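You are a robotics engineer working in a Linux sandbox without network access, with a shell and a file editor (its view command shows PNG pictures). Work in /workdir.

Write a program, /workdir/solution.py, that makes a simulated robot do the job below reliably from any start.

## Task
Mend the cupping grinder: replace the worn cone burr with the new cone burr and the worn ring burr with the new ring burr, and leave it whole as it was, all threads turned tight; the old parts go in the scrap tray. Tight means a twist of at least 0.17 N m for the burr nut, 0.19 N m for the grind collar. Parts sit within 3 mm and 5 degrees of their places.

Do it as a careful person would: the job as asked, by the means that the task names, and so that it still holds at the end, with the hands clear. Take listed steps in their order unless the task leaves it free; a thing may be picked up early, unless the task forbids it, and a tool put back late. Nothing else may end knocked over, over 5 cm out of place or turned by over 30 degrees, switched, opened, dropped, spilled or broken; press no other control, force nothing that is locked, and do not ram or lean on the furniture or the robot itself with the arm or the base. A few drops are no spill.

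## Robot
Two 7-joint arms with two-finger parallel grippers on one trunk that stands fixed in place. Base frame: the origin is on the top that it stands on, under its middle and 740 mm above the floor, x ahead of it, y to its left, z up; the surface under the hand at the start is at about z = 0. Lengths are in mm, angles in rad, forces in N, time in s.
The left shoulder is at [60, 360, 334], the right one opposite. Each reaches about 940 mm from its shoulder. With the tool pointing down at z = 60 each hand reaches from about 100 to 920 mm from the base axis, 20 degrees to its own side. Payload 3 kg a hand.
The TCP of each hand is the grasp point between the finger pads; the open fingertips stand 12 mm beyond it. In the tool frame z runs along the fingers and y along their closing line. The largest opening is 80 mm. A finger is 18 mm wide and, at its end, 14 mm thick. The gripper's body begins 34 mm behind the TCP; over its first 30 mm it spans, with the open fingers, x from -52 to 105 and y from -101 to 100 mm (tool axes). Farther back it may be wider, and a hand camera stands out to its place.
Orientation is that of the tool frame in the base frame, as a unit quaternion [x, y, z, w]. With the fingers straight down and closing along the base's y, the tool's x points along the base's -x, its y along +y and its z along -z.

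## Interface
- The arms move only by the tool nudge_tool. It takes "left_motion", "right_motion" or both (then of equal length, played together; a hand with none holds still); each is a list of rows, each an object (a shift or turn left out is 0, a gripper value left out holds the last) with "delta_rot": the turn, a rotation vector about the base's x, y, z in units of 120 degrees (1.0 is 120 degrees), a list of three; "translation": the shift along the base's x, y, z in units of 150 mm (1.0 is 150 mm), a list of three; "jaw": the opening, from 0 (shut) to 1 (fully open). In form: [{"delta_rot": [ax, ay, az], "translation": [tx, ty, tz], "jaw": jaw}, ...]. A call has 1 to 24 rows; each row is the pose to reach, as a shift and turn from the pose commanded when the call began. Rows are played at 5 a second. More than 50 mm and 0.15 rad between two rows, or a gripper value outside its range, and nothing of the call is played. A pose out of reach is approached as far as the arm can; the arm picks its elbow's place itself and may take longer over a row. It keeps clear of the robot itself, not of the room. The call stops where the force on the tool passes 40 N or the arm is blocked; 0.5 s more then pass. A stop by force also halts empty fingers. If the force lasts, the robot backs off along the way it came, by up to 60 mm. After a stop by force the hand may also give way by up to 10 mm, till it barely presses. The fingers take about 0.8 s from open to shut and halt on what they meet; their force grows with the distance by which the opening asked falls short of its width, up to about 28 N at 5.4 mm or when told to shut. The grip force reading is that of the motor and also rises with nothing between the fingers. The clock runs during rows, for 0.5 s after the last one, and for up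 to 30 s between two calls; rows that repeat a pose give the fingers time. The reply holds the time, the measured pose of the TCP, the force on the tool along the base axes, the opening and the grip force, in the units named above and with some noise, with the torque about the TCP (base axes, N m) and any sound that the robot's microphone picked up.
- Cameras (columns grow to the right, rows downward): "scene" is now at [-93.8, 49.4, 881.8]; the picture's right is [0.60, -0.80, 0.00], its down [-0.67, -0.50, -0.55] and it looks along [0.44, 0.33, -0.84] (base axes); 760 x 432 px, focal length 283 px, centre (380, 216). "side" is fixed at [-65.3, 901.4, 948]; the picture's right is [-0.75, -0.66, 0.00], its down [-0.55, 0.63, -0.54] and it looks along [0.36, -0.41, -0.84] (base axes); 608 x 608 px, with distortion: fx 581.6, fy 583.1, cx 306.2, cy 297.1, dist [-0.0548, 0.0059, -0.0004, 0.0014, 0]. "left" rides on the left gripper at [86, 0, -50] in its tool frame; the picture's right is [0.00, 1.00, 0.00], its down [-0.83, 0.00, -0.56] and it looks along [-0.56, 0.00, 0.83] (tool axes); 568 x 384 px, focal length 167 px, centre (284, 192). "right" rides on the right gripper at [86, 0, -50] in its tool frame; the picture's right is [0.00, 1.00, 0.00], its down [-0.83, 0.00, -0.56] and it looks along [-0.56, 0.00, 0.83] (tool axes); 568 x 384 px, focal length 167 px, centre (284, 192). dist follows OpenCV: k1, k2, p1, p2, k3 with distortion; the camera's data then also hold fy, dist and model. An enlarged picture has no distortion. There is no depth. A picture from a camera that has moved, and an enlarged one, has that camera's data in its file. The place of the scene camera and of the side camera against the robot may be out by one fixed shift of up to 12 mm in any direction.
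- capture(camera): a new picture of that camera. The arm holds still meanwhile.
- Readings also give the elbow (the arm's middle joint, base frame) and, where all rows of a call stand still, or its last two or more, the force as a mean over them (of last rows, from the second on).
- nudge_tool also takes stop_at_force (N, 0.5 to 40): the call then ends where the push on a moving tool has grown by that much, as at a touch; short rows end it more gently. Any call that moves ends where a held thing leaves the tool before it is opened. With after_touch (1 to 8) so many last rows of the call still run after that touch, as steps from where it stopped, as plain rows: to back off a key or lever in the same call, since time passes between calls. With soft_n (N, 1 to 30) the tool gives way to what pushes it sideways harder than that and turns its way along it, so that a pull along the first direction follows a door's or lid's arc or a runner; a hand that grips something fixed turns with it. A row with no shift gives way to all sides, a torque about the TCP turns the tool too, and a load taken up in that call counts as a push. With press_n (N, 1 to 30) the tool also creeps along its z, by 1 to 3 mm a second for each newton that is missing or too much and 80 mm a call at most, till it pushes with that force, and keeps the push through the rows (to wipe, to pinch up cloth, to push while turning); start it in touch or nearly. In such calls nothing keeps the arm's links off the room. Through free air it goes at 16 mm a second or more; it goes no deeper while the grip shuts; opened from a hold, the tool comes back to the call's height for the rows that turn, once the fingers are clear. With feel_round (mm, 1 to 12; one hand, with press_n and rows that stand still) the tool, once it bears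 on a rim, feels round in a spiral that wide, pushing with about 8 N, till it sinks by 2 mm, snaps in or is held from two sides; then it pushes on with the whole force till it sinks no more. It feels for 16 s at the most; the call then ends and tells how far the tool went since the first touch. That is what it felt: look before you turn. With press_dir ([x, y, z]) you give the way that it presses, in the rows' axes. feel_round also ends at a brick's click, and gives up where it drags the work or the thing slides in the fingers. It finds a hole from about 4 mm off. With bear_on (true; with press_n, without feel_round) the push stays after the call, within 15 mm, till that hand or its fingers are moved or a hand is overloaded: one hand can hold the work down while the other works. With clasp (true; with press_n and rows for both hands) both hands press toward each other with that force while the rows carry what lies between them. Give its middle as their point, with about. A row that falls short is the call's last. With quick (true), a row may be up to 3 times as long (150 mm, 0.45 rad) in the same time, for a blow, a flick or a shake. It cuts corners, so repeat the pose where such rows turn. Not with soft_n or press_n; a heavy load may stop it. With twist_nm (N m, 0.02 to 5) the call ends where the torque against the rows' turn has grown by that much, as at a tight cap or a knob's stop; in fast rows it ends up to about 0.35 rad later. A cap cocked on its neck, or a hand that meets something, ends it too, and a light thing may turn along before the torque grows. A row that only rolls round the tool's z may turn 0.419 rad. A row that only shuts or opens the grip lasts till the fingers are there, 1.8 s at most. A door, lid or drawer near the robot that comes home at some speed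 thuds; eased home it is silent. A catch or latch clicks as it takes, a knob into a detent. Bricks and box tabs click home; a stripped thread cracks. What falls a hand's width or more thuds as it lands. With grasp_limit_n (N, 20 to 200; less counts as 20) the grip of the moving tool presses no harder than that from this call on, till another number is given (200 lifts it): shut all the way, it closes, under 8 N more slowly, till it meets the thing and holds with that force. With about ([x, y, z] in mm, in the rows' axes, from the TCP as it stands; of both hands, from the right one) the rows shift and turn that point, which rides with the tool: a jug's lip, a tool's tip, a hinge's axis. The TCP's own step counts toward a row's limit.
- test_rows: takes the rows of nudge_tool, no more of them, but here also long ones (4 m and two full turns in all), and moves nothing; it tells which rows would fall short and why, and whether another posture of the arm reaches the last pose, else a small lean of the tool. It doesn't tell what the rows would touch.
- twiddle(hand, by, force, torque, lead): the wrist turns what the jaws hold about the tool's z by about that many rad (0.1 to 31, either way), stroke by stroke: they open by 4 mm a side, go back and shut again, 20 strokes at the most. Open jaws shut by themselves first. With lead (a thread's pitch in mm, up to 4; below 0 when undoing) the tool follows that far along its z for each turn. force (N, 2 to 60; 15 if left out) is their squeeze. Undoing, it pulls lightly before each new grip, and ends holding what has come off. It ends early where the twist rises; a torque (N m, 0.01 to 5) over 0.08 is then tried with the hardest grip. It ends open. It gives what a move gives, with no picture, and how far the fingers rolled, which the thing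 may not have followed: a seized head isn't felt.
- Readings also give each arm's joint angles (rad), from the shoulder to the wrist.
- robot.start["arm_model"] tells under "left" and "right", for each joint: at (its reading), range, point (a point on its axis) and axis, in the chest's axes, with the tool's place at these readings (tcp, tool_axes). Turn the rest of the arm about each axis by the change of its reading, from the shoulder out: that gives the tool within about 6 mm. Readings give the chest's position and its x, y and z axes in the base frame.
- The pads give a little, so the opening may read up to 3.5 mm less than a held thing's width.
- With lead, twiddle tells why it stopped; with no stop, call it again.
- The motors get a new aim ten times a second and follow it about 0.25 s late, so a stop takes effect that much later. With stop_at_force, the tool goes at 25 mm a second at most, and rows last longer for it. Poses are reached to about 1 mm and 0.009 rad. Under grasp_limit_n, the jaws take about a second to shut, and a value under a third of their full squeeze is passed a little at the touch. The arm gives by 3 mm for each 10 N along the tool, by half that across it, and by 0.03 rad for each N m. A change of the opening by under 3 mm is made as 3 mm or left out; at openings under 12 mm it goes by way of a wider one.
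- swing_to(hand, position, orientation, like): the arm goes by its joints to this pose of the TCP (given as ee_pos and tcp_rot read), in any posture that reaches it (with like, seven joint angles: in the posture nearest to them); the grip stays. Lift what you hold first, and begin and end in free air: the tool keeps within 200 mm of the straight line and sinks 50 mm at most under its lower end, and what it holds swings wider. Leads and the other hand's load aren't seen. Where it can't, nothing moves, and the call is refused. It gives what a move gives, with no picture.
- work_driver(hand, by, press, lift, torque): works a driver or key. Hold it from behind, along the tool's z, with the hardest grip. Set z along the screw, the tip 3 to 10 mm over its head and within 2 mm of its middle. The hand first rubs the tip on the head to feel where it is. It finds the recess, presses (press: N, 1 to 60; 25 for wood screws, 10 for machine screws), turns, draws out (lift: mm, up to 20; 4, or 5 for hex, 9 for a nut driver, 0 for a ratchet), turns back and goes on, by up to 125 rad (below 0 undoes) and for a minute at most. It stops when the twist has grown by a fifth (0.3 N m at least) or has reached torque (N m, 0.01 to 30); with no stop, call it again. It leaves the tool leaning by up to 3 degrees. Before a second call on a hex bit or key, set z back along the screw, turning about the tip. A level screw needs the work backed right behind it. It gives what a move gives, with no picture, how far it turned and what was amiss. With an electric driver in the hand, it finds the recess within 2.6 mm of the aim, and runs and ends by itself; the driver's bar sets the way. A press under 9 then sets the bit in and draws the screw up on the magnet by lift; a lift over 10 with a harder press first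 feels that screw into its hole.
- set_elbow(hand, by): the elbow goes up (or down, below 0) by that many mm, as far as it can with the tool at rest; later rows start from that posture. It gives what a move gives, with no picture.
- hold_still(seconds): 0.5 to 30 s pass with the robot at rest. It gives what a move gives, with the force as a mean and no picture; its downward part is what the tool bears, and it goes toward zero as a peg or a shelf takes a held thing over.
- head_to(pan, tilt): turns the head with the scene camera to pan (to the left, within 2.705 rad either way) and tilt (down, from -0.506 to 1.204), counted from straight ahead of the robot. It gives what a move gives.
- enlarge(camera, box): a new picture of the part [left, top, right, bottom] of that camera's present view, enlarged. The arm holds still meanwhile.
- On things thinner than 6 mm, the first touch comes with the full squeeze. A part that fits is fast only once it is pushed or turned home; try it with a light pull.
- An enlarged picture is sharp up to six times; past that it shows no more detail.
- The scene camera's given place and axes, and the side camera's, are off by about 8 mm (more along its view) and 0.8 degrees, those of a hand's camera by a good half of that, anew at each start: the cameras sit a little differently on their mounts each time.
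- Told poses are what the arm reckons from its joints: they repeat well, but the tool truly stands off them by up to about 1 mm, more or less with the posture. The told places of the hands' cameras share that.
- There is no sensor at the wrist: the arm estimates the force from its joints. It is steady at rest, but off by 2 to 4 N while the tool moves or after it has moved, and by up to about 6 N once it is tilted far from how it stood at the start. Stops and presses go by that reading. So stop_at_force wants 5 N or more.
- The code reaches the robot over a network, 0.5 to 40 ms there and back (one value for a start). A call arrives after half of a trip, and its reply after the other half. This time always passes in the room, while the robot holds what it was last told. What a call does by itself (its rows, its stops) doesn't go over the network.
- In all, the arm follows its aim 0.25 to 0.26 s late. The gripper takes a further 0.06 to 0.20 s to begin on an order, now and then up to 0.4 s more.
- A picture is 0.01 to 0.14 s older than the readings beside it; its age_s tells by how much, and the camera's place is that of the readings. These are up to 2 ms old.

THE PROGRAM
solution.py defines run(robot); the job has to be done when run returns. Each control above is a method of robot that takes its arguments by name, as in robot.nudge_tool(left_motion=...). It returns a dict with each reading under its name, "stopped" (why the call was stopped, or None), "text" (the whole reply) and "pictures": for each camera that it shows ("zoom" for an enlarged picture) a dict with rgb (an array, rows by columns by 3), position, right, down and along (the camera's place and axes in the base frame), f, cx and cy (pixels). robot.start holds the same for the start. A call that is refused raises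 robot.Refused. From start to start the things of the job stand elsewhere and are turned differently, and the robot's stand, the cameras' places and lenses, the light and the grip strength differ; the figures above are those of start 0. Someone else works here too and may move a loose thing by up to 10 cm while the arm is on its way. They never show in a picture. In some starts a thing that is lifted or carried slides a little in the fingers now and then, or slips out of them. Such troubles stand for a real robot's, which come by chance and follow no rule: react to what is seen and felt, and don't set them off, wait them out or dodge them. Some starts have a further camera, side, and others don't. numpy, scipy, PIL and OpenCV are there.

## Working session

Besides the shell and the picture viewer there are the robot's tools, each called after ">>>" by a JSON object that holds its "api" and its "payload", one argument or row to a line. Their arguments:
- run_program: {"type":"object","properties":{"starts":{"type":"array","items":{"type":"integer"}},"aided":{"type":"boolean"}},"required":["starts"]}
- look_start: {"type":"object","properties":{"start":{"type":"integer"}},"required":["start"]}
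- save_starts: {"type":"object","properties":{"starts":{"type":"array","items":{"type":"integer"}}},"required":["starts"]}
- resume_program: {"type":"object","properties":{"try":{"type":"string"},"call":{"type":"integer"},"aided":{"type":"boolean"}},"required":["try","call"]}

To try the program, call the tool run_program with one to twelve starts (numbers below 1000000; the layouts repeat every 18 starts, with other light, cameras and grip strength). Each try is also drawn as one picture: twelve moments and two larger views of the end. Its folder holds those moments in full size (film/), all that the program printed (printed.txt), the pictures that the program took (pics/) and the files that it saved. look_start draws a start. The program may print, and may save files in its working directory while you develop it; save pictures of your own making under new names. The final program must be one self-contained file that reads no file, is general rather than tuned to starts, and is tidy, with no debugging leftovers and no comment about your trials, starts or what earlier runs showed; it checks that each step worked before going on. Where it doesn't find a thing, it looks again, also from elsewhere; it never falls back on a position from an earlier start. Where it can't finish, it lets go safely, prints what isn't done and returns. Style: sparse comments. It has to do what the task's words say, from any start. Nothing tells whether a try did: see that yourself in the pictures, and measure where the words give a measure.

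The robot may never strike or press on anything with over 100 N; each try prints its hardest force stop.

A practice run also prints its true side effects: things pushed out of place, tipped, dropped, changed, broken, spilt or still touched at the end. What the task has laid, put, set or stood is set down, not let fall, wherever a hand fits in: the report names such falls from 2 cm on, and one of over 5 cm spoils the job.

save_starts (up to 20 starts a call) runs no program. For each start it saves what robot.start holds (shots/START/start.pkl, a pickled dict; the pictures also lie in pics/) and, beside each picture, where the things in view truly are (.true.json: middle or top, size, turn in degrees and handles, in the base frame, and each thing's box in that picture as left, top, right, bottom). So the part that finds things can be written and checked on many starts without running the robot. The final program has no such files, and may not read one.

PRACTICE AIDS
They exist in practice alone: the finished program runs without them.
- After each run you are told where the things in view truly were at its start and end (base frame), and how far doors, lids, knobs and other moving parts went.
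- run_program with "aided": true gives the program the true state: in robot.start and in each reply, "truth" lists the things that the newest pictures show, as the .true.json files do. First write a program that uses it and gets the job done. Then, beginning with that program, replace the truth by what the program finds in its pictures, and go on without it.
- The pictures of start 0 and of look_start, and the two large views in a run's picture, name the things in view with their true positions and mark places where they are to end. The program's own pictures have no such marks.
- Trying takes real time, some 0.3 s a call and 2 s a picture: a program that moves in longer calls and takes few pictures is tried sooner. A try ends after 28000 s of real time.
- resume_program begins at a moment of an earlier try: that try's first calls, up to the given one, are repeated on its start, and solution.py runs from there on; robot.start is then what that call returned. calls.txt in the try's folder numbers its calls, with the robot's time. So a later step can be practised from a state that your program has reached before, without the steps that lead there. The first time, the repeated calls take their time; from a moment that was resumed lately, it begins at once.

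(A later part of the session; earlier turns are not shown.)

```bash
cd /workdir && cat src/f_room.py; sed -n 1,260p src/g_job.py
```

```text
# ---------------------------------------------------------------- the room

BENCH = 390, 460    # from the grinder to the wall or the near edge, and to the left end
# The wall and the tall things of the work places left and right: middle from the grinder, and half size.
SURROUNDS = ((570, 0, 1000), (200, 2000, 1000)), ((200, 1090, 150), (400, 500, 150)), ((200, -1080, 145), (300, 400, 145))
SIDE_WALL = solid((0, -1060, 1000), (2000, 200, 1000))
MAST = [column((0, 0), 53, 70), solid((0, 0, 85), (74, 27, 21)), solid((-90, 0, 890), ball=120),
        solid((-50, 0, 490), (0, 0, 390), spin(heading(np.pi / 2), -0.115), disc=35)]


class Room:
    """The robot with its latest readings, and what is known of the things round it."""

    def __init__(self, robot):
        self.robot, self.readings = robot, dict(robot.start)
        self.arms = [Arm(self, name) for name in ("left", "right")]
        self.active = None
        self.rng = np.random.default_rng(0)
        self.axis = self.leaflet = self.tray = self.slots = None
        self.poses = {}     # of the parts that stand somewhere
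        self.clutter = None

    def call(self, control, **arguments):
        try:
            reply = getattr(self.robot, control)(**arguments)
        except self.robot.Refused as refusal:
            raise OutOfReach(f"{control} was refused: {refusal}") from refusal
        self.readings.update(reply)
        return reply

    def enlarge(self, name, camera, point, radius):
        half = np.clip(radius * camera.scale(point) / camera.size[1], 1 / 12, 0.5) * camera.size
        middle = np.clip(camera.project(point) + 0.5, half, camera.size - half)
        box = np.clip([middle - half, middle + half], 0, camera.size)
        return self.call("enlarge", camera=name, box=box.ravel().tolist())["pictures"]["zoom"]

    def other(self, arm):
        return next(each for each in self.arms if each is not arm)

    def use(self, arm):
        if self.active not in (None, arm):
            self.active.park()
        self.active = arm

    def seat(self, part):
        return Pose(at_height(self.axis, part.seat), UP, heading(0.0) if self.slots is None else self.slots)

    def in_tray(self, place):
        return bool(self.tray) and (abs((place - self.tray.foot) @ self.tray.frame) < [*TRAY_SIZE / 2, 10]).all()

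    def settled(self, part, pose):
        """The seen pose without the small errors in tilt and height that its support rules out."""
        if pose.tilt < 0.07:
            pose = Pose(pose.foot + part.face * (pose.axis - UP), UP, pose.lug)
        under = part.under(pose)
        floor = part.seat if pose.on_grinder else TRAY_FLOOR * self.in_tray(under)
        if abs(under[2] - floor) > 3.5 or pose.on_grinder and pose.askew:
            return pose
        if pose.on_grinder and self.slots is not None:
            pose = Pose(pose.foot, pose.axis, self.slots)
        return part.set_on(pose, at_height(under, floor))

    def on_thread(self, part, pose):
        return part.pitch and pose.on_grinder and not pose.askew and norm(pose.foot - self.seat(part).foot) < 20

    def things(self, at_grinder=False, apart=None):
        """Solids for all that stands on the table, but for what the hand is to work at."""
        if self.axis is None:
            # Till the grinder is found, the hands stay high and go no farther ahead than they are.
            ahead = max(arm.position[0] for arm in self.arms) + 70
            return [solid((660, 0, 150), (450, 1000, 150)), solid((ahead + 200, 0, 1000), (200, 2000, 1000))]
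        solids = [solid(self.axis, (0, 0, 102), disc=37, ball=14), solid(self.axis, (72, 58, 10)),
                  solid(self.axis + [-65, 0, 65], (25, 16, 35))]
        if not at_grinder:
            solids.append(column(self.axis, 25, 163))
        for part, pose in self.poses.items():
            if part is not apart and not (at_grinder and pose.on_grinder):
                solids.append(solid(part.middle(pose), (0, 0, part.height / 2), pose.frame, part.radius))
        if self.tray:
            middle, frame = self.tray.foot, self.tray.frame
            for wall in np.array([(1, 0), (-1, 0), (0, 1), (0, -1)]):
                solids.append(solid(middle + frame @ [*(wall * (TRAY_SIZE / 2 - 2)), TRAY_RIM / 2],
                                    [*np.where(wall, 2, TRAY_SIZE / 2), TRAY_RIM / 2], frame))
        front, back = self.leaflet or (self.axis + [85, 0, 0], heading(0.0))
        frame = Pose(front, UP, back).frame @ spin(heading(np.pi / 2), LEAFLET_LEAN)
        solids.append(solid(front + frame @ [90, 0, LEAFLET_HEIGHT / 2],
                            (90, LEAFLET_WIDTH / (2 if self.leaflet else 1), LEAFLET_HEIGHT / 2), frame))
        return solids + [solid(self.axis + middle, half) for middle, half in SURROUNDS]

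    def obstacles(self, arm, at_grinder=False, apart=None):
        """Solids for all that the arm may hit; the other arm counts as parked if it is the one at work."""
        other = self.other(arm)
        links = other.links(other.parked if other is self.active else other.joints, 24)
        return [SIDE_WALL, *MAST, *other.stand, column(other.base, 107, 270, 80), *links, *self.things(at_grinder, apart)]

    def furniture(self):
        return [*MAST, *self.arms[0].stand, *self.arms[1].stand, *self.things()]

    def cells(self, centre, radius, step):
        """Free points of the table round centre, nearest first."""
        cells = grid(at_height(centre, 0), radius, step).reshape(-1, 3)
        cells = cells[np.argsort(norm(cells - centre))]
        free = distances(cells + 12 * UP, self.furniture()) > 2
        ahead, left, _ = (cells - self.axis).T
        return cells[free & (norm((cells - centre)[:, :2]) < radius) & (abs(ahead) < BENCH[0]) & (left < BENCH[1])]

    def in_sight(self, camera, cells, solids):
        """Which cells the camera sees from not too far aside, with nothing in between."""
        good = camera.shows(cells, 15) & (angle_between(unit(camera.eye - cells), UP) < 0.8)
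        rays = cells[good, None] + np.linspace(0.08, 1, 20)[:, None] * (camera.eye - cells[good])[:, None]
        good[good] = distances(rays, solids).min(1, initial=np.inf) > 6
        return good

    def oversee(self, cells):
        """Take a hand to another place, where its camera sees the first of the cells and many others."""
        eye = self.active.camera.eye
        for arm in (self.active, self.other(self.active)):
            options, solids = [], self.obstacles(arm) + arm.stand
            for yaw, ahead in product(np.arange(8) * TURN / 8 + self.rng.uniform(0, TURN), (-70, 40, 160)):
                position, rot = at_height(cells[0] - ahead * heading(yaw), 360), tool_down(yaw)
                camera = arm.lens.moved(rot, position)
                seen = self.in_sight(camera, cells[:150], solids)
                if seen[0] and norm(camera.eye - eye) > 100:
                    options.append((position, rot, -4 * seen.mean()))
            with suppress(OutOfReach):
                arm.travel(options)
                return True
        return False

    def sweep(self, centre, radius):
        """Views that together show the table round centre, each with the points of it that it shows."""
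        def seen_now():
            arm = self.active
            return self.in_sight(arm.camera, cells, self.obstacles(arm) + arm.stand + arm.links(arm.joints)[:LINKS])

        cells = self.cells(centre, radius, 30)
        while len(cells):
            seen = seen_now() if self.active.position[2] > 300 else np.zeros(len(cells), bool)
            if not seen[0] and seen.sum() < 12:
                self.oversee(cells)
                seen = seen_now()
                hidden = ~seen & (norm(cells - cells[0]) < 50)
                cells, seen = cells[~hidden], seen[~hidden]
            if seen.any():
                near = seen & (norm(cells - cells[seen][0]) < 230)
                spot = cells[near].mean(0)
                view = self.active.look(spot, 170)
                done = seen & view.shows(cells, 35)
                done[np.flatnonzero(seen)[norm(cells[seen] - spot).argmin()]] = True
                yield view, cells[done]
                cells = cells[~done]

    def note_clutter(self, view):
        """Keep the points of the table that the view, taken with the arms parked, does not show to be bare."""
        cells = self.cells(self.axis, 520, 10)
        solids = self.things() + [each for arm in self.arms for each in arm.stand + arm.links(arm.parked)]
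        self.clutter = KDTree(cells[~self.in_sight(view, cells, solids) | is_rough(view, cells, 7)])

    def free_spot(self, part, arms, shun):
        """A bare place for the part that the arms reach well."""
        spots = self.cells(self.axis, 400, 20)
        solids = self.furniture() + [column(place, 30, 30) for place in shun]
        if self.tray:
            solids.append(column(self.tray.foot, 45, 20))
        gap = np.min([distances(spots + z * UP, solids) for z in (8, 60)] + [self.clutter.query(spots)[0] + 15], 0) - part.radius
        cost = (np.maximum(95 - gap, 0) / 30) ** 2 + np.maximum(35 - gap, 0) + abs(norm(spots - self.axis) - 170 - part.height) / 60
        for arm in self.arms:
            away = norm(spots - arm.base)
            cost += (np.maximum(abs(away - 520) - 170 if arm in arms else 270 - away, 0) / 20) ** 2
        return spots[np.argmin(cost + np.maximum(140 - spots[:, 0], 0) + np.maximum(spots[:, 0] - self.axis[0] - 190, 0))]
# ---------------------------------------------------------------- holds

YAWS = np.arange(24) * TURN / 24
LEANS = (0, 0.3, -0.3, 0.5, -0.5, 0.65, -0.65, 0.8, -0.8, 1.0, -1.0, 1.2, 1.4)


def gape(width):
    return max(width + 14, 30)


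def grasps(part, pose):
    """Ways to take the part, as (position, frame, cost); one that is to be used is best taken along its axis."""
    if pose.askew:
        yaws = YAWS + np.arctan2(pose.axis[1], pose.axis[0])
        stances = [*product(yaws[::12], (*LEANS, pose.tilt, -pose.tilt))]
        if pose.axis[2] < 0.3 and not part.wall:
            stances += product(np.delete(yaws, [0, 12]), LEANS[:5])
    else:
        stances = product(YAWS, (0,) if pose.on_grinder else LEANS)
    options = []
    for yaw, lean in stances:
        rot = tool_down(yaw, lean)
        point, _, wall = part.hold(pose, rot)
        position = point - max(part.grip + 3 - part.height, 0) * rot[:, 2] - wall * rot[:, 1] + 4 * abs(lean) * UP
        position[2] = max(position[2], part.under(pose)[2] + 1.5 + 12 * np.cos(lean) + 9 * abs(np.sin(lean)))
        bent = abs(lean) if part.worn else angle_between(-rot[:, 2], pose.axis)
        # To right it the tool has to lean the other way, and it can lean less toward its camera.
        unrighted = 0 if part.worn else max(bent - (0.8 if rot[:, 0] @ pose.axis > 0 else 0.5), 0)
        over_lugs = part.lugs * max(abs(pose.lug @ rot[:, 1]) - 0.55, 0) * (not pose.askew)
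        slant = abs(rot[:, 1] @ pose.axis)
        over_ends = 0 if slant < 0.2 else 2 - slant
        if abs(lean) < 1.5:
            options.append((position, rot, 3 * (bent > 0.1) + 8 * bent + 12 * (unrighted + over_lugs + over_ends)))
    return options


def upright_at(part, held, goal, rot):
    """The tool's pose, near rot, that has the held part upright at goal."""
    rot = swivel(rot @ held.axis, UP) @ rot
    if part.lugs:
        rot = spin(UP, wrap(angle_about(UP, rot @ held.lug, goal.lug), np.pi)) @ rot
    return goal.foot - rot @ held.foot, rot


def placings(part, held, goal):
    """Ways to put the held part at goal; on the table it may be left to tip into one of its rests."""
    if goal.on_grinder:
        return [(*upright_at(part, held, goal, tool_down(yaw)), 0) for yaw in YAWS if angle_between(held.axis, -UP) < 0.15]
    options = []
    for lean in (np.clip(np.arctan2(held.axis[0], -held.axis[2]), -1.0, 1.4), *LEANS):
        tilt = held.moved(tool_down(0.0, lean), 0).tilt
        short, rest = min((abs(tilt - rest), rest) for rest in part.rests)
        for yaw in YAWS if short < 0.5 * np.arctan2(2 * part.sole, part.height) else ():
            rot = tool_down(yaw, lean)
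            # What has to be left lying is best righted with its top toward the robot.
            unready = 0 if part.worn else 12 * rest + 3 * np.sin(rest) * (1 + rot @ held.axis @ unit(goal.foot))
            options.append((goal.foot - part.under(held.moved(rot, 0)), rot, 12 * short + unready + abs(lean)))
    least = min(map(itemgetter(2), options), default=0)
    return [(position, rot, cost - least) for position, rot, cost in options]


def agree(part, pose, other):
    return (norm(pose.foot - other.foot) < 3 and angle_between(pose.axis, other.axis) < 0.09
            and (not part.lugs or pose.tilt > 0.3 or abs(pose.lug @ other.lug) > np.cos(0.14)))


# ---------------------------------------------------------------- the job

class Job:
    def __init__(self, robot):
        self.room = Room(robot)
        self.steps = ([(self.scrap if part.worn else self.remove, part) for part in TAKE_OFF]
                      + [(self.install, part) for part in PUT_ON])

    # ---- finding things

    def find_grinder(self):
        """The grinder's axis, roughly, and the head camera's view of the table."""
        room = self.room
        for pan, tilt in (room.readings["head pan, tilt"], (0.0, 1.0), (0.7, 1.0), (-0.7, 1.0)):
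            room.call("head_to", pan=pan, tilt=tilt)
            wide = View(room.call("capture", camera="scene")["pictures"]["scene"])
            middle = wide.eye + wide.axes[:, 2] * (LID.seat - wide.eye[2]) / wide.axes[2, 2]
            for aside in (0, 300, -300):
                spot = at_height(middle + aside * wide.axes[:, 0] + 60 * unit(at_height(wide.axes[:, 2], 0)), LID.seat)
                view, places = View(room.enlarge("scene", wide, spot, 240)), grid(spot, 300, 100)
                pose = find_part(view, LID, [Pose(place) for place in places[view.shows(places)]], 55, 0.55)
                if pose:
                    return at_height(pose.foot, 0), wide
        raise Trouble("the grinder was not found")

    def calibrate(self, arm, part):
        """Learn how the hand's camera sits, from views of one part from all sides."""
        pose, sightings = self.room.poses[part], []
        for turn, (rise, yaw) in product((0, 1), ((130, 0), (55, 0), (55, 2.1), (130, 2.1), (130, -2.1), (55, -2.1))):
            spot, half = pose.foot + part.face * pose.axis, 50 if len(sightings) < 3 else 20
            try:
                arm.hover(part.hold(pose)[0] + rise * UP, yaw + turn)
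            except OutOfReach:
                continue
            view = arm.look(spot, part.size + half)
            seen = find_part(view, part, [pose.shifted(z * UP) for z in range(-16, 17, 4)], half, 0.4)
            if seen is None:
                continue
            sightings.append((view, seen.foot + part.face * seen.axis))
            mount, place, misses = solve_mount(sightings, spot[2])
            if norm(misses).max() > 1.5:
                del sightings[norm(misses).argmax()]
                continue
            arm.mount, pose = mount, pose.shifted(place - spot)
            if len(sightings) == 6:
                break
        if len(sightings) < 4:
            arm.mount = None
            raise Trouble(f"the {part.name} does not show well enough")
        arm.lens.remount(arm.mount)
        self.room.poses[part] = pose
        if part is LID and pose.on_grinder:
            arm.axis = self.room.axis = at_height(pose.foot, 0)

    def inspect(self, arm, part, pose):
        """The part's pose as the hand's camera sees it near pose, or None."""
        view = arm.look(part.middle(pose), part.size + 18)
        rests = [] if pose.on_grinder else part.resting(part.under(pose), part.rests)
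        seen = find_part(view, part, [pose, *rests], 18, 0.4 if pose.on_grinder else part.plain)
        if seen and part.lugs and seen.tilt < 0.3:
            seen = find_lugs(view, seen, pose.lug)
        return seen and self.room.settled(part, part.facing(seen, pose.axis))

    def confirm(self, part, pose):
        """The part's pose if it also shows there from another side, or None."""
        seen = self.room.oversee(part.under(pose)[None]) and self.inspect(self.room.active, part, pose)
        return seen if seen and norm(part.middle(seen) - part.middle(pose)) < 14 else None

    def pick_out(self, view, part, cells, tilts):
        """The part's pose if it is on one of the cells; what looks like it is checked enlarged."""
        rough = is_rough(view, cells, 22)
        poses = [pose for cell, shows in zip(cells, rough) for pose in part.resting(cell, tilts if shows else (0,))]
        for _ in range(3):
            found = find_part(view, part, poses, 18, 0.3)
            seen = found and self.inspect(self.room.active, part, part.facing(found, 2 * UP - unit(found.foot)))
            if seen or not found:
                return seen
            poses = [pose for pose in poses if norm(part.middle(pose) - part.middle(found)) > 35]
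        return None

    def search(self, parts, centre, upright=False):
        """Look over the table, from ever new places, till the parts and the tray are known."""
        room = self.room
        for part in parts:
            room.poses.pop(part, None)
        for radius, leaning in ((470, ()), (470, ()), (750, (0.35, 0.7))):
            for view, cells in room.sweep(centre, radius):
                room.tray = room.tray or find_tray(view, cells.mean(0), 330)
                found = {part: self.pick_out(view, part, cells, (0,) if upright and not leaning else part.rests + leaning)
                         for part in parts if part not in room.poses}
                for part, pose in found.items():
                    pose = pose and self.confirm(part, pose)
                    if pose:
                        room.poses[part] = pose
                if room.tray and all(part in room.poses for part in parts):
                    return
        raise Trouble("not found: " + (", ".join(part.name for part in parts if part not in room.poses) or "scrap tray"))

    def search_grinder(self, part, need):
        """Tells whether the part is seen on the grinder, in its seat or cocked."""
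        room, arm = self.room, self.room.active
        room.poses.pop(part, None)
        heights = np.arange(part.seat - 6, part.entry + 4, 5)
        poses = [pose for z in heights for pose in part.resting(at_height(room.axis, z), (0, 0.25, 0.5, 0.8, 1.2, 1.57))]
        earlier = []
        for yaw in (0, 1.6, 3.1, -1.6):
            with suppress(OutOfReach):
                arm.hover(at_height(room.axis, part.entry + part.grip + 50), yaw)
                seen = find_part(arm.look(at_height(room.axis, part.entry), part.size + 35), part, poses, 24, need)
                if seen and seen.on_grinder:
                    if any(norm(part.middle(seen) - part.middle(pose)) < 8 for pose in earlier):
                        room.poses[part] = seen
                        return True
                    earlier.append(seen)
        return False

    def find_again(self, part, last):
        if last[2] < 100 or norm((last - self.room.axis)[:2]) > 70 or not self.search_grinder(part, 0.45):
            try:
                self.search([part], last)
            except Trouble:
                if not self.search_grinder(part, 0.35):
                    raise

    def locate(self, arm, part, pose):
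        """See where the part is that should be at pose; tells whether it showed from where the hand was."""
        self.room.poses[part] = pose
        first = seen = self.inspect(arm, part, pose)
        if seen is None:
            arm.failed.append((arm.position + HOVER * arm.rot[:, 2], arm.rot))
            with suppress(OutOfReach):
                others = [each for each in grasps(part, pose) if each[1][:, 0] @ arm.rot[:, 0] < 0.6]
                arm.travel(others, HOVER + 20, None, pose.on_grinder, part)
                seen = self.inspect(arm, part, pose)
        if seen:
            self.room.poses[part] = seen
        else:
            self.find_again(part, pose.foot)
        return first is not None

    def tray_stays(self, arm):
        """Tells whether the tray is where it was; if not, finds it and what was in it again."""
        room, before = self.room, self.room.tray
        inside = [part for part, pose in room.poses.items() if room.in_tray(part.under(pose))]
        room.tray = find_tray(arm.look(before.foot, 200), before.foot, 220)
        if room.tray is None:
            self.search([], before.foot)
        stays = norm(room.tray.foot - before.foot) < 8 and abs(room.tray.lug @ before.lug) > np.cos(0.1)
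        if inside and not stays:
            self.search(inside, room.tray.foot)
        return stays

    def survey(self):
        room = self.room
        for arm in room.arms:
            arm.park()
        rough_axis, overview = self.find_grinder()
        room.axis = rough_axis
        room.poses = {part: room.seat(part) for part in TAKE_OFF}
        for arm in sorted(room.arms, key=lambda each: -self.effort(each, LID, room.seat(LID))):
            with suppress(Trouble):
                self.calibrate(arm, LID)
            room.poses = {part: room.seat(part) for part in TAKE_OFF}
        if all(arm.axis is None for arm in room.arms):
            raise Trouble("the grinder cannot be seen from near")
        with suppress(OutOfReach):
            room.active.hover(at_height(room.axis, 385), 0)
        room.leaflet = find_leaflet(room.active.look(room.axis, np.inf), room.axis)
        room.note_clutter(overview.moved(np.eye(3), room.axis - rough_axis))
        self.search([NEW_CONE, NEW_RING], room.axis, upright=True)

    # ---- taking

    def effort(self, arm, part, pose, options=None):
        """How awkward the best of the options, or of the grasps, is for the arm; infinite if it has none."""
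        options = grasps(part, pose) if options is None else options
        ranked = arm.postures(options, self.room.obstacles(arm, pose.on_grinder, part), part.width + 8, HOVER, 1)
        return ranked[0][0] if ranked else np.inf

    def serves(self, arm, part, goal, held=None):
        """The arm's effort to put the part at goal, held as given or else straight."""
        held = held or Pose(np.array([0, part.wall, part.grip]), -UP)
        return np.inf if goal.on_grinder and arm.axis is None else self.effort(arm, part, goal, placings(part, held, goal))

    def sight(self, part, goal):
        """Bring a hand over the part till it shows where it was last seen. Gives arm, position and frame."""
        room = self.room

        def cost(arm):
            onward = min(self.serves(arm, part, goal), 12) if goal else 0
            return self.effort(arm, part, room.poses[part]) + onward + (arm is not room.active)

        for _ in range(8):
            arm = min(room.arms, key=cost)
```

```bash
cd /workdir && sed -n 260,560p src/g_job.py
```

```text
            arm = min(room.arms, key=cost)
            if arm.mount is None:
                self.calibrate(arm, part)
            pose = room.poses[part]
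            position, rot, _ = arm.travel(grasps(part, pose), HOVER, gape(part.hold(pose)[1]), pose.on_grinder, part)
            if self.locate(arm, part, pose) and agree(part, pose, room.poses[part]):
                return arm, position + room.poses[part].foot - pose.foot, rot
        raise Trouble(f"the {part.name} cannot be seen well")

    def grasp(self, part, goal):
        """Shut a hand on the part. Gives the arm."""
        for _ in range(4):
            arm, position, rot = self.sight(part, goal)
            pose = self.room.poses[part]
            width = part.hold(pose, rot)[1]
            arm.stay(opening=gape(width))
            if self.room.on_thread(part, pose):
                arm.roll(-arm.roll_left(-1))
                rot = tool_down(yaw_of(arm.rot))
            with suppress(OutOfReach):
                arm.reach(position - 22 * rot[:, 2], rot)
                arm.feel(position, 4)
                if norm(arm.position - position) < 2.5:
                    arm.stay(opening=0)
                    if arm.grips(width) or pose.askew and arm.opening > width / 2:
                        return arm
                    arm.stay(opening=gape(width))
            arm.failed.append((position, rot))
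            arm.move(position - HOVER * rot[:, 2] - arm.target[0])
        raise Trouble(f"the {part.name} cannot be gripped")

    def take(self, part, goal):
        """Grip the part, undo it if it is screwed on, and lift it clear. Gives the arm."""
        room = self.room
        arm = self.grasp(part, goal)
        pose = room.poses[part]
        if part is WORN_RING and room.slots is None:
            room.slots = pose.lug
        point, _, wall = part.hold(pose, arm.rot)
        held = pose.moved(arm.rot.T, -arm.rot.T @ arm.position)
        held.foot[1] += wall - (point - arm.position) @ arm.rot[:, 1]
        if room.on_thread(part, pose):
            self.unscrew(arm, part, pose.foot)
        arm.part, arm.held, arm.width = part, held, arm.opening
        del room.poses[part]
        arm.move((part.entry + 25 - arm.carried.foot[2] if pose.on_grinder else HOVER) * UP, step=12)
        self.check_hold(arm)
        return arm

    def unscrew(self, arm, part, foot):
        """Turn the gripped part, stroke by stroke, till it follows a light pull."""
        while foot[2] < part.seat + (part.turns + 5) * part.pitch:
            angle = arm.roll_left(1)
            arm.roll(angle, part.pitch)
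            foot = foot + part.pitch * angle / TURN * UP
            if not arm.move(4 * UP, step=2, settle=2) and arm.position[2] > arm.target[0][2] - 1.5:
                return
            arm.move((foot[2] + part.grip - arm.target[0][2]) * UP)
            self.regrip(arm, part, foot, -arm.roll_left(-1))
        raise Trouble(f"the {part.name} does not come off")

    @staticmethod
    def regrip(arm, part, foot, angle):
        """Let go, wind the wrist by that angle, and grip the part again round its middle."""
        if arm.opening < part.width + 7:
            arm.stay(opening=gape(part.width))
        if angle:
            arm.roll(angle)
        arm.reach(foot + part.grip * UP, tool_down(yaw_of(arm.rot)))
        arm.stay(opening=0)
        if not arm.grips(part.width):
            raise Trouble(f"the {part.name} is not between the fingers")

    @staticmethod
    def check_hold(arm):
        """See that the part is still held, and how it sits in the fingers."""
        part, pose = arm.part, arm.carried
        if not arm.grips(arm.width):
            raise Trouble(f"the {part.name} has slipped")
        pose = find_held(arm.look(part.middle(pose), part.size + 10), part, pose) or pose
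        held = pose.moved(arm.rot.T, -arm.rot.T @ arm.position)
        arm.held = held.shifted((part.middle(arm.held) - part.middle(held)) * [0, 1, 0])

    # ---- putting

    def bring(self, arm, goal, rise):
        """Carry the held part to rise over goal, and anew if it has swung in the fingers on the way."""
        for _ in range(3):
            before = arm.held
            arm.travel(placings(arm.part, before, goal), rise, arm.width + 7, goal.on_grinder)
            self.check_hold(arm)
            if angle_between(before.axis, arm.held.axis) < 0.08:
                return

    def set_down(self, arm, place):
        """Lower the part that was brought over place and let go; tells whether it came to bear at that height."""
        part, rot = arm.part, arm.target[1]
        position = place - part.under(arm.held.moved(rot, 0))
        bears = False
        with suppress(OutOfReach):
            arm.reach(position + 25 * UP, rot)
            arm.feel(position + 4 * UP, 4)
            bears = arm.position[2] < position[2] + 6 and arm.feel(position - 8 * UP) and arm.position[2] < position[2] + 4.5
        if bears:
            pose = arm.carried
            arm.let_go()
            self.locate(arm, part, pose)
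        else:
            arm.failed.append((position, rot))
            arm.move(position + HOVER * UP - arm.target[0])
        return bears

    def lay_aside(self, arm, takers, shunned=()):
        """Set the held part down where the takers can get it."""
        for tries in range(16):
            spot = Pose(self.room.free_spot(arm.part, takers, shunned))
            with suppress(OutOfReach):
                if (all(self.serves(each, arm.part, spot) < 2.5 + tries / 2 for each in takers)
                        and self.serves(arm, arm.part, spot, arm.held) < 12 + 2 * tries):
                    self.bring(arm, spot, HOVER)
                    if self.set_down(arm, spot.foot):
                        return
            shunned = (*shunned, spot.foot)
        raise Trouble(f"there is no room for the {arm.part.name}")

    def insert(self, arm, seat):
        """Lower the held part onto the grinder till it bears in its seat or on its thread."""
        part = arm.part
        entry, leeway = part.entry - part.seat, part.turns * part.pitch + (2.3 if part.pitch else 3.5)
        self.bring(arm, seat, entry + 25)
        if part.pitch:
            arm.roll(arm.roll_left(1))
        for turn in (0, 0.1, -0.1, 0.2, -0.2):
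            position, rot = upright_at(part, arm.held, Pose(seat.foot, UP, spin(UP, turn) @ seat.lug), arm.target[1])
            arm.reach(position + (entry + 5) * UP, rot)
            arm.feel(position - 3 * UP)
            if arm.position[2] > position[2] + leeway:
                arm.stay(press_n=8, feel_round=3)
            if part.twofaced and arm.position[2] < position[2] + 3.5:
                arm.held = part.facing(arm.held, -arm.held.axis)
                raise Trouble(f"the {part.name} slides over its thread, so it is upside down")
            if arm.position[2] < position[2] + leeway:
                return
            arm.move((position[2] + entry + 20 - arm.target[0][2]) * UP, step=12)
            self.check_hold(arm)
        raise Trouble(f"the {part.name} does not go on")

    def screw_on(self, arm, part, foot):
        """Run the part down its thread to just short of its seat at foot, then tighten it."""
        ahead = (part.turns - 0.3) * TURN
        while ahead > 0.1:
            angle = min(ahead, arm.roll_left(-1))
            arm.roll(-angle, part.pitch, about=foot)
            ahead -= angle
            self.regrip(arm, part, foot + part.pitch * (ahead / TURN + 0.5) * UP, arm.roll_left(1))
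        if not (self.tighten_nut if part is NUT else self.tighten_collar)(arm, foot):
            raise Trouble(f"the {part.name} does not get tight")

    def tighten_nut(self, arm, foot):
        """Turn on till, three times, the nut is so fast that its corners force the turning fingers apart."""
        proofs = 0
        for _ in range(12):
            openings = [arm.opening]
            for _ in range(8):
                arm.roll(-0.13)
                openings.append(arm.opening)
            if min(np.ptp(openings[:5]), np.ptp(openings[4:])) > 0.15:
                proofs += 1
            else:
                arm.roll(-2.5, NUT.pitch, 0.13)
            if proofs == 3:
                break
            self.regrip(arm, NUT, foot, arm.roll_left(1))
        return proofs > 0

    def tighten_collar(self, arm, foot):
        """Turn on till, twice running, the collar bears a lasting twist, told by what goes of it when the fingers open."""
        proofs = twist = 0
        for _ in range(55):
            stopped = arm.roll(-0.15 if twist > 0.15 else -0.5, COLLAR.pitch, 0.1)
            loaded = arm.twist
            arm.stay(opening=gape(COLLAR.width))
            twist = np.inf if stopped else loaded - arm.twist
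            proofs = proofs + 1 if twist > 0.26 else 0
            if proofs == 2:
                return True
            self.regrip(arm, COLLAR, foot, arm.roll_left(1) if arm.roll_left(-1) < 0.5 else 0)
        return False

    # ---- the steps

    def fetch(self, part, goal):
        """Get the part into a hand that can put it at goal, setting it down on the way if need be."""
        shunned = []
        for _ in range(6):
            arm = self.take(part, goal)
            if self.serves(arm, part, goal, arm.held) < np.inf:
                return arm
            if arm.held.axis[2] > -0.4:
                shunned.append(arm.position)
            self.lay_aside(arm, [arm] if self.serves(arm, part, goal) < np.inf else self.room.arms, shunned)
        raise Trouble(f"no hand gets a good hold of the {part.name}")

    def remove(self, part):
        if self.room.poses[part].on_grinder:
            arm = self.take(part, None)
            self.lay_aside(arm, [arm])

    def tray_spot(self, part, arms):
        """The free place in the tray that one of the arms reaches best."""
        tray, free = self.room.tray, np.maximum(TRAY_SIZE / 2 - part.radius - 18, 0)
        spots = [tray.foot + tray.frame @ [*(free * way), TRAY_FLOOR] for way in product((1, -1), (0, 1, -1))]

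        def cost(spot):
            crowded = max(part.size + 8 - distances(spot + 10 * UP, self.room.things()), 0)
            return 3 * crowded + min(20, *(self.serves(arm, part, Pose(spot)) for arm in arms))

        return Pose(min(spots, key=cost))

    def scrap(self, part):
        room = self.room
        if not room.in_tray(part.under(room.poses[part])):
            arm = self.fetch(part, self.tray_spot(part, room.arms))
            for _ in range(5):
                spot = self.tray_spot(part, [arm])
                self.bring(arm, spot, HOVER)
                over = arm.position
                if not self.tray_stays(arm):
                    continue
                if norm(arm.position - over) > 2:
                    self.bring(arm, spot, HOVER)
                if self.set_down(arm, spot.foot):
                    self.tray_stays(room.active)
                    break
        if part not in room.poses or not room.in_tray(part.under(room.poses[part])):
            raise Trouble(f"the {part.name} is not in the scrap tray")

    def install(self, part):
        room = self.room
        arm = self.fetch(part, room.seat(part))
        seat = room.seat(part).shifted(arm.axis - room.axis)
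        self.insert(arm, seat)
        if part.pitch:
            arm.part, room.poses[part] = None, seat
            self.screw_on(arm, part, seat.foot)
        arm.let_go()
        self.locate(arm, part, seat)
        if not agree(part, room.poses[part], seat):
            raise Trouble(f"the {part.name} is not in its place")

    def free_hands(self):
        """Set down what is still held, or else open the hand and draw it back."""
        arm = next((each for each in self.room.arms if each.part), self.room.active)
        if arm and arm.part and arm.grips(arm.width):
            arm.move(HOVER * UP, step=12)
            self.lay_aside(arm, [arm])
        elif arm:
            arm.let_go()

    def recover(self, part):
        room = self.room
        last = next((arm.carried for arm in room.arms if arm.part), room.poses.get(part, room.seat(part))).foot
        held = any(arm.part and arm.grips(arm.width) for arm in room.arms)
        self.free_hands()
        if not held:
            self.find_again(part, last)

    def persist(self, step, part):
        for _ in range(6):
            with suppress(Trouble):
                return step(part)
            self.recover(part)
        return step(part)

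    def work(self):
        self.survey()
        while self.steps:
            self.persist(*self.steps[0])
            del self.steps[0]


def run(robot):
    job = Job(robot)
    try:
        job.work()
    except Exception as error:
        print(f"Stopped because {error}. Not done:", ", ".join(f"{step.__name__} the {part.name}" for step, part in job.steps))
        with suppress(Trouble):
            job.free_hands()
    for arm in sorted(job.room.arms, key=lambda each: each is not job.room.active):
        with suppress(Trouble):
            if arm.part:
                arm.feel(at_height(arm.position, 0), 15)
                arm.let_go()
            arm.park()
```

```bash
cd /workdir && ls runs/035_start174 && sed -n 1,90p runs/035_start174/log.txt | cut -c1-220
```

```text
calls.txt
film
film.png
log.txt
pics
printed.txt
rec.pkl
solution.py
states.pkl
  #1 t=2 l swing e=[-1.0 0.9 -0.0] dq=0.02 q=[-0.49 -0.48 0.02 2.07 0.01 1.55 -0.08] p=[416.9 539.3 520.0] yaw=0.40 tilt=0.01 F=[-2.4 0.4 1.1] Tz=-0.13 o=80.0 g=0 m=0.96  
  #2 t=5 l swing e=[0.0 0.2 -0.4] dq=0.08 q=[-1.92 -0.25 -0.07 1.95 -0.02 1.44 -0.79] p=[-140.4 798.1 485.7] yaw=1.20 tilt=0.00 F=[-0.2 0.3 0.3] Tz=0.02 o=80.0 g=0 m=0.94  
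  #3 t=6 r swing e=[-0.6 0.4 -0.2] dq=0.01 q=[0.13 -0.49 0.14 2.08 0.07 1.55 0.25] p=[439.3 -234.7 519.8] yaw=0.00 tilt=0.00 F=[3.1 0.4 0.2] Tz=0.00 o=80.0 g=0 m=0.96  
  #4 t=8 r swing e=[-0.8 -0.3 0.2] dq=0.04 q=[-0.90 -0.52 0.04 2.16 0.02 1.50 -0.27] p=[320.3 -653.1 496.9] yaw=-0.60 tilt=0.00 F=[1.0 3.4 2.2] Tz=-0.05 o=80.0 g=0 m=0.87  
  #5 t=11 r swing e=[-0.6 0.5 -0.1] dq=0.07 q=[-1.93 -0.55 -0.06 2.25 -0.03 1.44 -0.77] p=[-100.9 -709.5 472.0] yaw=-1.20 tilt=0.00 F=[2.3 -2.0 1.4] Tz=0.02 o=80.0 g=0 m=0.79  
  V8 hopper lid n=42 half=55 s=0.70/0.55 got=[366.8 5.1 247.8] tilt=2 truth=[356.0 0.0 245.0] yaw=-90 tilt=0 err=[10.8 5.1 2.8]
calibrate ['right', 'hopper lid'] #8 real=16 cpu=1
  #9 t=15 r swing e=[0.2 0.4 -0.7] dq=0.02 q=[-0.61 -0.40 0.05 2.23 0.01 1.32 0.04] p=[427.2 -589.4 432.8] yaw=-0.61 tilt=0.01 F=[0.0 0.6 1.4] Tz=-0.07 o=80.0 g=0 m=0.81  
  #10 t=18 r swing e=[-0.0 0.4 0.3] dq=0.03 q=[0.64 -0.26 0.21 2.20 0.05 1.19 0.83] p=[367.2 5.5 386.3] yaw=-0.00 tilt=0.00 F=[0.9 0.9 1.0] Tz=0.04 o=80.0 g=0 m=0.83  
  V11 hopper lid n=9 half=50 s=0.91/0.4 got=[359.0 2.1 248.2] tilt=0 truth=[356.0 0.0 245.0] yaw=-90 tilt=0 err=[3.0 2.1 3.2]
  #12 t=20 r swing e=[0.1 0.4 -0.2] dq=0.02 q=[0.90 -0.21 -0.02 2.36 -0.01 0.99 0.89] p=[360.0 2.5 310.8] yaw=-0.00 tilt=0.00 F=[1.7 0.3 1.4] Tz=-0.07 o=80.0 g=0 m=0.68  
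  V13 hopper lid n=9 half=50 s=0.86/0.4 got=[360.1 2.5 245.6] tilt=0 truth=[356.0 0.0 245.0] yaw=-90 tilt=0 err=[4.1 2.5 0.6]
  #14 t=24 r swing e=[-0.2 0.2 -0.3] dq=0.01 q=[0.98 -0.21 -0.10 2.36 -0.02 0.99 -1.20] p=[360.0 2.8 310.7] yaw=2.10 tilt=0.00 F=[0.5 0.5 0.7] Tz=-0.19 o=80.0 g=0 m=0.68  
  V15 hopper lid n=9 half=50 s=0.84/0.4 got=[353.1 2.4 245.0] tilt=0 truth=[356.0 0.0 245.0] yaw=-90 tilt=0 err=[-2.9 2.4 0.0]
  #16 t=25 r swing e=[0.3 -0.2 0.5] dq=0.03 q=[0.97 -0.28 -0.08 2.24 -0.02 1.19 -1.20] p=[357.0 0.3 386.5] yaw=2.10 tilt=0.00 F=[1.7 0.5 -1.4] Tz=0.02 o=80.0 g=0 m=0.80  
  V17 hopper lid n=9 half=20 s=0.91/0.4 got=[356.6 0.4 245.4] tilt=0 truth=[356.0 0.0 245.0] yaw=-90 tilt=0 err=[0.6 0.4 0.4]
  MOUNT [-1.93 -3.85 1.67 0.10 0.07 0.14] at=[356.65 0.47 241.00] miss=[0.4 0.3 0.1 0.3]
  #18 t=29 r swing e=[0.5 0.3 0.1] dq=0.02 q=[1.23 -0.29 -0.31 2.23 -0.09 1.19 -3.23] p=[357.1 0.8 386.1] yaw=-2.10 tilt=0.01 F=[0.4 0.2 -0.9] Tz=-0.07 o=80.0 g=0 m=0.42  
  V19 hopper lid n=9 half=20 s=0.90/0.4 got=[356.7 0.9 244.8] tilt=0 truth=[356.0 0.0 245.0] yaw=-90 tilt=0 err=[0.7 0.9 -0.2]
  MOUNT [-1.90 -3.90 1.68 0.02 0.08 0.20] at=[356.65 0.57 241.00] miss=[0.4 0.3 0.1 0.3 0.2]
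  #20 t=30 r swing e=[0.5 0.1 -0.2] dq=0.03 q=[1.27 -0.23 -0.38 2.37 -0.10 0.99 -3.22] p=[357.1 0.7 310.8] yaw=-2.10 tilt=0.00 F=[1.8 2.5 2.8] Tz=-0.03 o=80.0 g=0 m=0.42  
  V21 hopper lid n=9 half=20 s=0.92/0.4 got=[357.0 0.7 244.9] tilt=0 truth=[356.0 0.0 245.0] yaw=-90 tilt=0 err=[1.0 0.7 -0.1]
  MOUNT [-2.05 -3.70 1.71 0.10 0.14 0.24] at=[356.71 0.59 241.00] miss=[0.4 0.3 0.1 0.4 0.2 0.2]
calibrate ['left', 'hopper lid'] #21 real=43 cpu=3
  #22 t=33 r swing e=[0.2 -0.0 0.3] dq=0.01 q=[0.15 -0.47 -0.22 2.45 -0.07 1.15 -2.41] p=[465.4 -392.3 362.6] yaw=2.39 tilt=0.03 F=[2.1 2.8 0.0] Tz=-0.13 o=80.0 g=0 m=0.58  
  #23 t=36 r swing e=[-0.3 0.2 0.2] dq=0.02 q=[-0.97 -0.70 -0.07 2.54 -0.04 1.31 -1.60] p=[229.3 -654.4 400.2] yaw=0.59 tilt=0.00 F=[0.7 1.2 -0.8] Tz=0.01 o=80.0 g=0 m=0.50  
  #24 t=38 r swing e=[-0.3 0.2 0.3] dq=0.07 q=[-1.93 -0.55 -0.06 2.25 -0.03 1.44 -0.77] p=[-100.6 -709.8 472.4] yaw=-1.20 tilt=0.00 F=[1.6 -0.6 0.6] Tz=0.00 o=80.0 g=0 m=0.79  
  #25 t=41 l swing e=[0.4 -0.1 0.1] dq=0.00 q=[-0.52 -0.27 -0.04 2.09 -0.01 1.32 0.05] p=[464.8 612.9 436.0] yaw=0.60 tilt=0.00 F=[-1.1 1.5 0.0] Tz=0.02 o=80.0 g=0 m=0.95  
  #26 t=44 l swing e=[-0.4 -0.2 0.1] dq=0.04 q=[0.84 -0.28 0.04 2.24 0.01 1.18 0.87] p=[356.3 0.4 386.1] yaw=-0.00 tilt=0.00 F=[-0.7 1.1 0.2] Tz=-0.07 o=80.0 g=0 m=0.80  
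  V27 hopper lid n=9 half=50 s=0.89/0.4 got=[357.5 2.5 240.6] tilt=0 truth=[356.0 0.0 245.0] yaw=-90 tilt=0 err=[1.5 2.5 -4.4]
  #28 t=45 l swing e=[-0.7 -0.2 -0.7] dq=0.05 q=[0.83 -0.22 0.05 2.38 0.01 0.99 0.87] p=[355.6 2.3 310.3] yaw=-0.00 tilt=0.00 F=[-0.8 0.8 -0.4] Tz=0.00 o=80.0 g=0 m=0.66  
  V29 hopper lid n=9 half=50 s=0.85/0.4 got=[356.1 2.1 245.9] tilt=0 truth=[356.0 0.0 245.0] yaw=-90 tilt=0 err=[0.1 2.1 0.9]
  #30 t=52 l swing e=[0.1 0.1 0.2] dq=0.08 q=[1.22 -0.24 -0.33 2.38 -0.09 0.99 -3.24] p=[356.6 2.0 311.2] yaw=2.10 tilt=0.00 F=[-1.4 1.4 -1.6] Tz=-0.07 o=80.0 g=0 m=0.41  
  V31 hopper lid n=9 half=50 s=0.87/0.4 got=[353.2 0.3 244.9] tilt=0 truth=[356.0 0.0 245.0] yaw=-90 tilt=0 err=[-2.8 0.3 -0.1]
  #32 t=54 l swing e=[-0.4 -0.1 -0.2] dq=0.03 q=[1.21 -0.30 -0.30 2.24 -0.09 1.19 -3.22] p=[354.9 0.1 385.8] yaw=2.10 tilt=0.00 F=[-1.1 -0.6 0.0] Tz=0.02 o=80.0 g=0 m=0.42  
  V33 hopper lid n=9 half=20 s=0.91/0.4 got=[355.0 0.1 244.9] tilt=0 truth=[356.0 0.0 245.0] yaw=-90 tilt=0 err=[-1.0 0.1 -0.1]
  MOUNT [-1.55 0.53 -4.53 0.07 -0.33 -0.17] at=[355.22 0.12 241.00] miss=[0.4 0.5 0.1 0.1]
  #34 t=59 l swing e=[0.5 0.2 0.4] dq=0.01 q=[0.93 -0.28 -0.04 2.24 -0.01 1.19 -1.21] p=[355.7 0.3 386.4] yaw=-2.10 tilt=0.00 F=[-1.0 1.2 0.3] Tz=0.00 o=80.0 g=0 m=0.80  
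  V35 hopper lid n=9 half=20 s=0.90/0.4 got=[355.4 0.2 244.9] tilt=0 truth=[356.0 0.0 245.0] yaw=-90 tilt=0 err=[-0.6 0.2 -0.1]
  MOUNT [-1.54 0.52 -4.53 0.04 -0.34 -0.17] at=[355.25 0.14 241.00] miss=[0.4 0.5 0.1 0.2 0.1]
  #36 t=60 l swing e=[-0.1 0.5 -0.4] dq=0.03 q=[0.92 -0.22 -0.03 2.38 -0.01 0.99 -1.21] p=[355.2 0.6 310.6] yaw=-2.10 tilt=0.00 F=[-1.5 0.4 1.0] Tz=-0.07 o=80.0 g=0 m=0.66  
  V37 hopper lid n=9 half=20 s=0.90/0.4 got=[354.9 1.1 244.9] tilt=0 truth=[356.0 0.0 245.0] yaw=-90 tilt=0 err=[-1.1 1.1 -0.1]
  MOUNT [-1.01 0.94 -4.46 0.22 -0.54 -0.31] at=[355.18 0.29 241.00] miss=[0.4 0.6 0.2 0.2 0.2 0.6]
  #38 t=64 l swing e=[-0.1 0.1 0.1] dq=0.03 q=[0.83 -0.29 0.05 2.24 0.01 1.18 0.87] p=[355.1 0.4 385.1] yaw=-0.00 tilt=0.00 F=[-1.0 0.5 -1.3] Tz=-0.07 o=80.0 g=0 m=0.79  
  V39 leaflet ('[577.8 -85.7 0.0]', -100) [567.0 -87.0 133.0] yaw=-97 tilt=0
search ['', '[355.2 0.3 0.0]'] #39 real=91 cpu=6
  V40 tray None ([284.0, -248.0, 4.0], 52.0)
  V40 new cone burr n=104 half=18 s=0.66/0.3 got=[415.5 215.6 10.4] tilt=0 truth=[414.0 215.0 11.0] yaw=-90 tilt=0 err=[1.5 0.6 -0.6]
  V41 new cone burr n=35 half=18 s=0.81/0.52 got=[416.1 216.2 8.5] tilt=1 truth=[414.0 215.0 11.0] yaw=-90 tilt=0 err=[2.1 1.2 -2.5]
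  V40 new ring burr n=104 half=18 s=0.34/0.3 got=[406.8 205.8 8.9] tilt=0 truth=[186.0 196.0 11.0] yaw=-91 tilt=0 err=[220.8 9.8 -2.1]
  V42 new ring burr n=35 half=18 s=0.34/0.52 got=None truth=[186.0 196.0 11.0] yaw=-91 tilt=0 err=
  V40 new ring burr n=100 half=18 s=0.34/0.3 got=[186.5 197.5 10.9] tilt=1 truth=[186.0 196.0 11.0] yaw=-91 tilt=0 err=[0.5 1.5 -0.1]
  V43 new ring burr n=35 half=18 s=0.76/0.52 got=[186.2 198.4 8.5] tilt=1 truth=[186.0 196.0 11.0] yaw=-91 tilt=0 err=[0.2 2.4 -2.5]
  V43 lugs 88 truth=89.0
confirm ['new cone burr', ''] #43 real=103 cpu=9
  #44 t=70 l swing e=[0.3 -0.2 0.7] dq=0.00 q=[0.53 -0.41 0.01 2.42 0.01 1.13 -0.96] p=[421.5 146.0 360.7] yaw=-1.49 tilt=0.00 F=[-1.2 0.8 -1.2] Tz=0.04 o=80.0 g=0 m=0.62  
  V45 new cone burr n=35 half=18 s=0.51/0.52 got=None truth=[414.0 215.0 11.0] yaw=-90 tilt=0 err=
confirm ['new ring burr', ''] #45 real=108 cpu=9
  #46 t=74 l swing e=[0.1 -0.3 0.2] dq=0.02 q=[0.87 -0.60 -0.06 2.57 -0.04 1.17 -2.97] p=[312.7 99.7 360.2] yaw=2.48 tilt=0.00 F=[0.6 2.7 -0.5] Tz=-0.12 o=80.0 g=0 m=0.46  
  V47 new ring burr n=35 half=18 s=0.80/0.52 got=[184.2 198.4 10.6] tilt=1 truth=[186.0 196.0 11.0] yaw=-91 tilt=0 err=[-1.8 2.4 -0.4]
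  V47 lugs 88 truth=89.0
  V48 tray None ([284.0, -248.0, 4.0], 52.0)
  V48 new cone burr n=37 half=18 s=0.37/0.3 got=[67.8 -20.1 10.5] tilt=0 truth=[414.0 215.0 11.0] yaw=-90 tilt=0 err=[-346.2 -235.1 -0.5]
  V49 new cone burr n=35 half=18 s=0.30/0.52 got=None truth=[414.0 215.0 11.0] yaw=-90 tilt=0 err=
  V48 new cone burr n=35 half=18 s=0.33/0.3 got=[480.5 132.9 9.1] tilt=0 truth=[414.0 215.0 11.0] yaw=-90 tilt=0 err=[66.5 -82.1 -1.9]
  V50 new cone burr n=35 half=18 s=0.34/0.52 got=None truth=[414.0 215.0 11.0] yaw=-90 tilt=0 err=
  V48 new cone burr n=32 half=18 s=0.40/0.3 got=[457.8 227.9 10.6] tilt=0 truth=[414.0 215.0 11.0] yaw=-90 tilt=0 err=[43.8 12.9 -0.4]
  V51 new cone burr n=35 half=18 s=0.32/0.52 got=None truth=[414.0 215.0 11.0] yaw=-90 tilt=0 err=
  V52 tray None ([284.0, -248.0, 4.0], 52.0)
  V52 new cone burr n=51 half=18 s=0.37/0.3 got=[446.5 25.6 11.1] tilt=0 truth=[414.0 215.0 11.0] yaw=-90 tilt=0 err=[32.5 -189.4 0.1]
  V53 new cone burr n=35 half=18 s=0.35/0.52 got=None truth=[414.0 215.0 11.0] yaw=-90 tilt=0 err=
  V52 new cone burr n=48 half=18 s=0.36/0.3 got=[481.0 468.2 11.3] tilt=0 truth=[414.0 215.0 11.0] yaw=-90 tilt=0 err=[67.0 253.2 0.3]
  V54 new cone burr n=35 half=18 s=0.32/0.52 got=None truth=[414.0 215.0 11.0] yaw=-90 tilt=0 err=
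  V52 new cone burr n=47 half=18 s=0.36/0.3 got=[470.9 63.1 11.1] tilt=0 truth=[414.0 215.0 11.0] yaw=-90 tilt=0 err=[56.9 -151.9 0.1]
  V55 new cone burr n=35 half=18 s=0.43/0.52 got=None truth=[414.0 215.0 11.0] yaw=-90 tilt=0 err=
  V56 tray None ([284.0, -248.0, 4.0], 52.0)
  V56 new cone burr n=53 half=18 s=0.34/0.3 got=[57.9 -25.5 9.6] tilt=0 truth=[414.0 215.0 11.0] yaw=-90 tilt=0 err=[-356.1 -240.5 -1.4]
  V57 new cone burr n=35 half=18 s=0.31/0.52 got=None truth=[414.0 215.0 11.0] yaw=-90 tilt=0 err=
  V56 new cone burr n=50 half=18 s=0.32/0.3 got=[64.1 31.7 11.2] tilt=0 truth=[414.0 215.0 11.0] yaw=-90 tilt=0 err=[-349.9 -183.3 0.2]
  V58 new cone burr n=35 half=18 s=0.36/0.52 got=None truth=[414.0 215.0 11.0] yaw=-90 tilt=0 err=
  V56 new cone burr n=47 half=18 s=0.29/0.3 got=None truth=[414.0 215.0 11.0] yaw=-90 tilt=0 err=
  V59 tray None ([284.0, -248.0, 4.0], 52.0)
  V59 new cone burr n=13 half=18 s=0.33/0.3 got=[202.6 -250.8 12.4] tilt=0 truth=[414.0 215.0 11.0] yaw=-90 tilt=0 err=[-211.4 -465.8 1.4]
  V60 new cone burr n=35 half=18 s=0.31/0.52 got=None truth=[414.0 215.0 11.0] yaw=-90 tilt=0 err=
  V59 new cone burr n=8 half=18 s=0.35/0.3 got=[219.5 -217.0 9.3] tilt=0 truth=[414.0 215.0 11.0] yaw=-90 tilt=0 err=[-194.5 -432.0 -1.7]
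  V61 new cone burr n=35 half=18 s=0.33/0.52 got=None truth=[414.0 215.0 11.0] yaw=-90 tilt=0 err=
  V59 new cone burr n=6 half=18 s=0.33/0.3 got=[149.6 -301.9 10.9] tilt=0 truth=[414.0 215.0 11.0] yaw=-90 tilt=0 err=[-264.4 -516.9 -0.1]
  V62 new cone burr n=35 half=18 s=0.30/0.52 got=None truth=[414.0 215.0 11.0] yaw=-90 tilt=0 err=
  V63 tray None ([284.0, -248.0, 4.0], 52.0)
  V63 new cone burr n=1 half=18 s=0.00/0.3 got=None truth=[414.0 215.0 11.0] yaw=-90 tilt=0 err=
```

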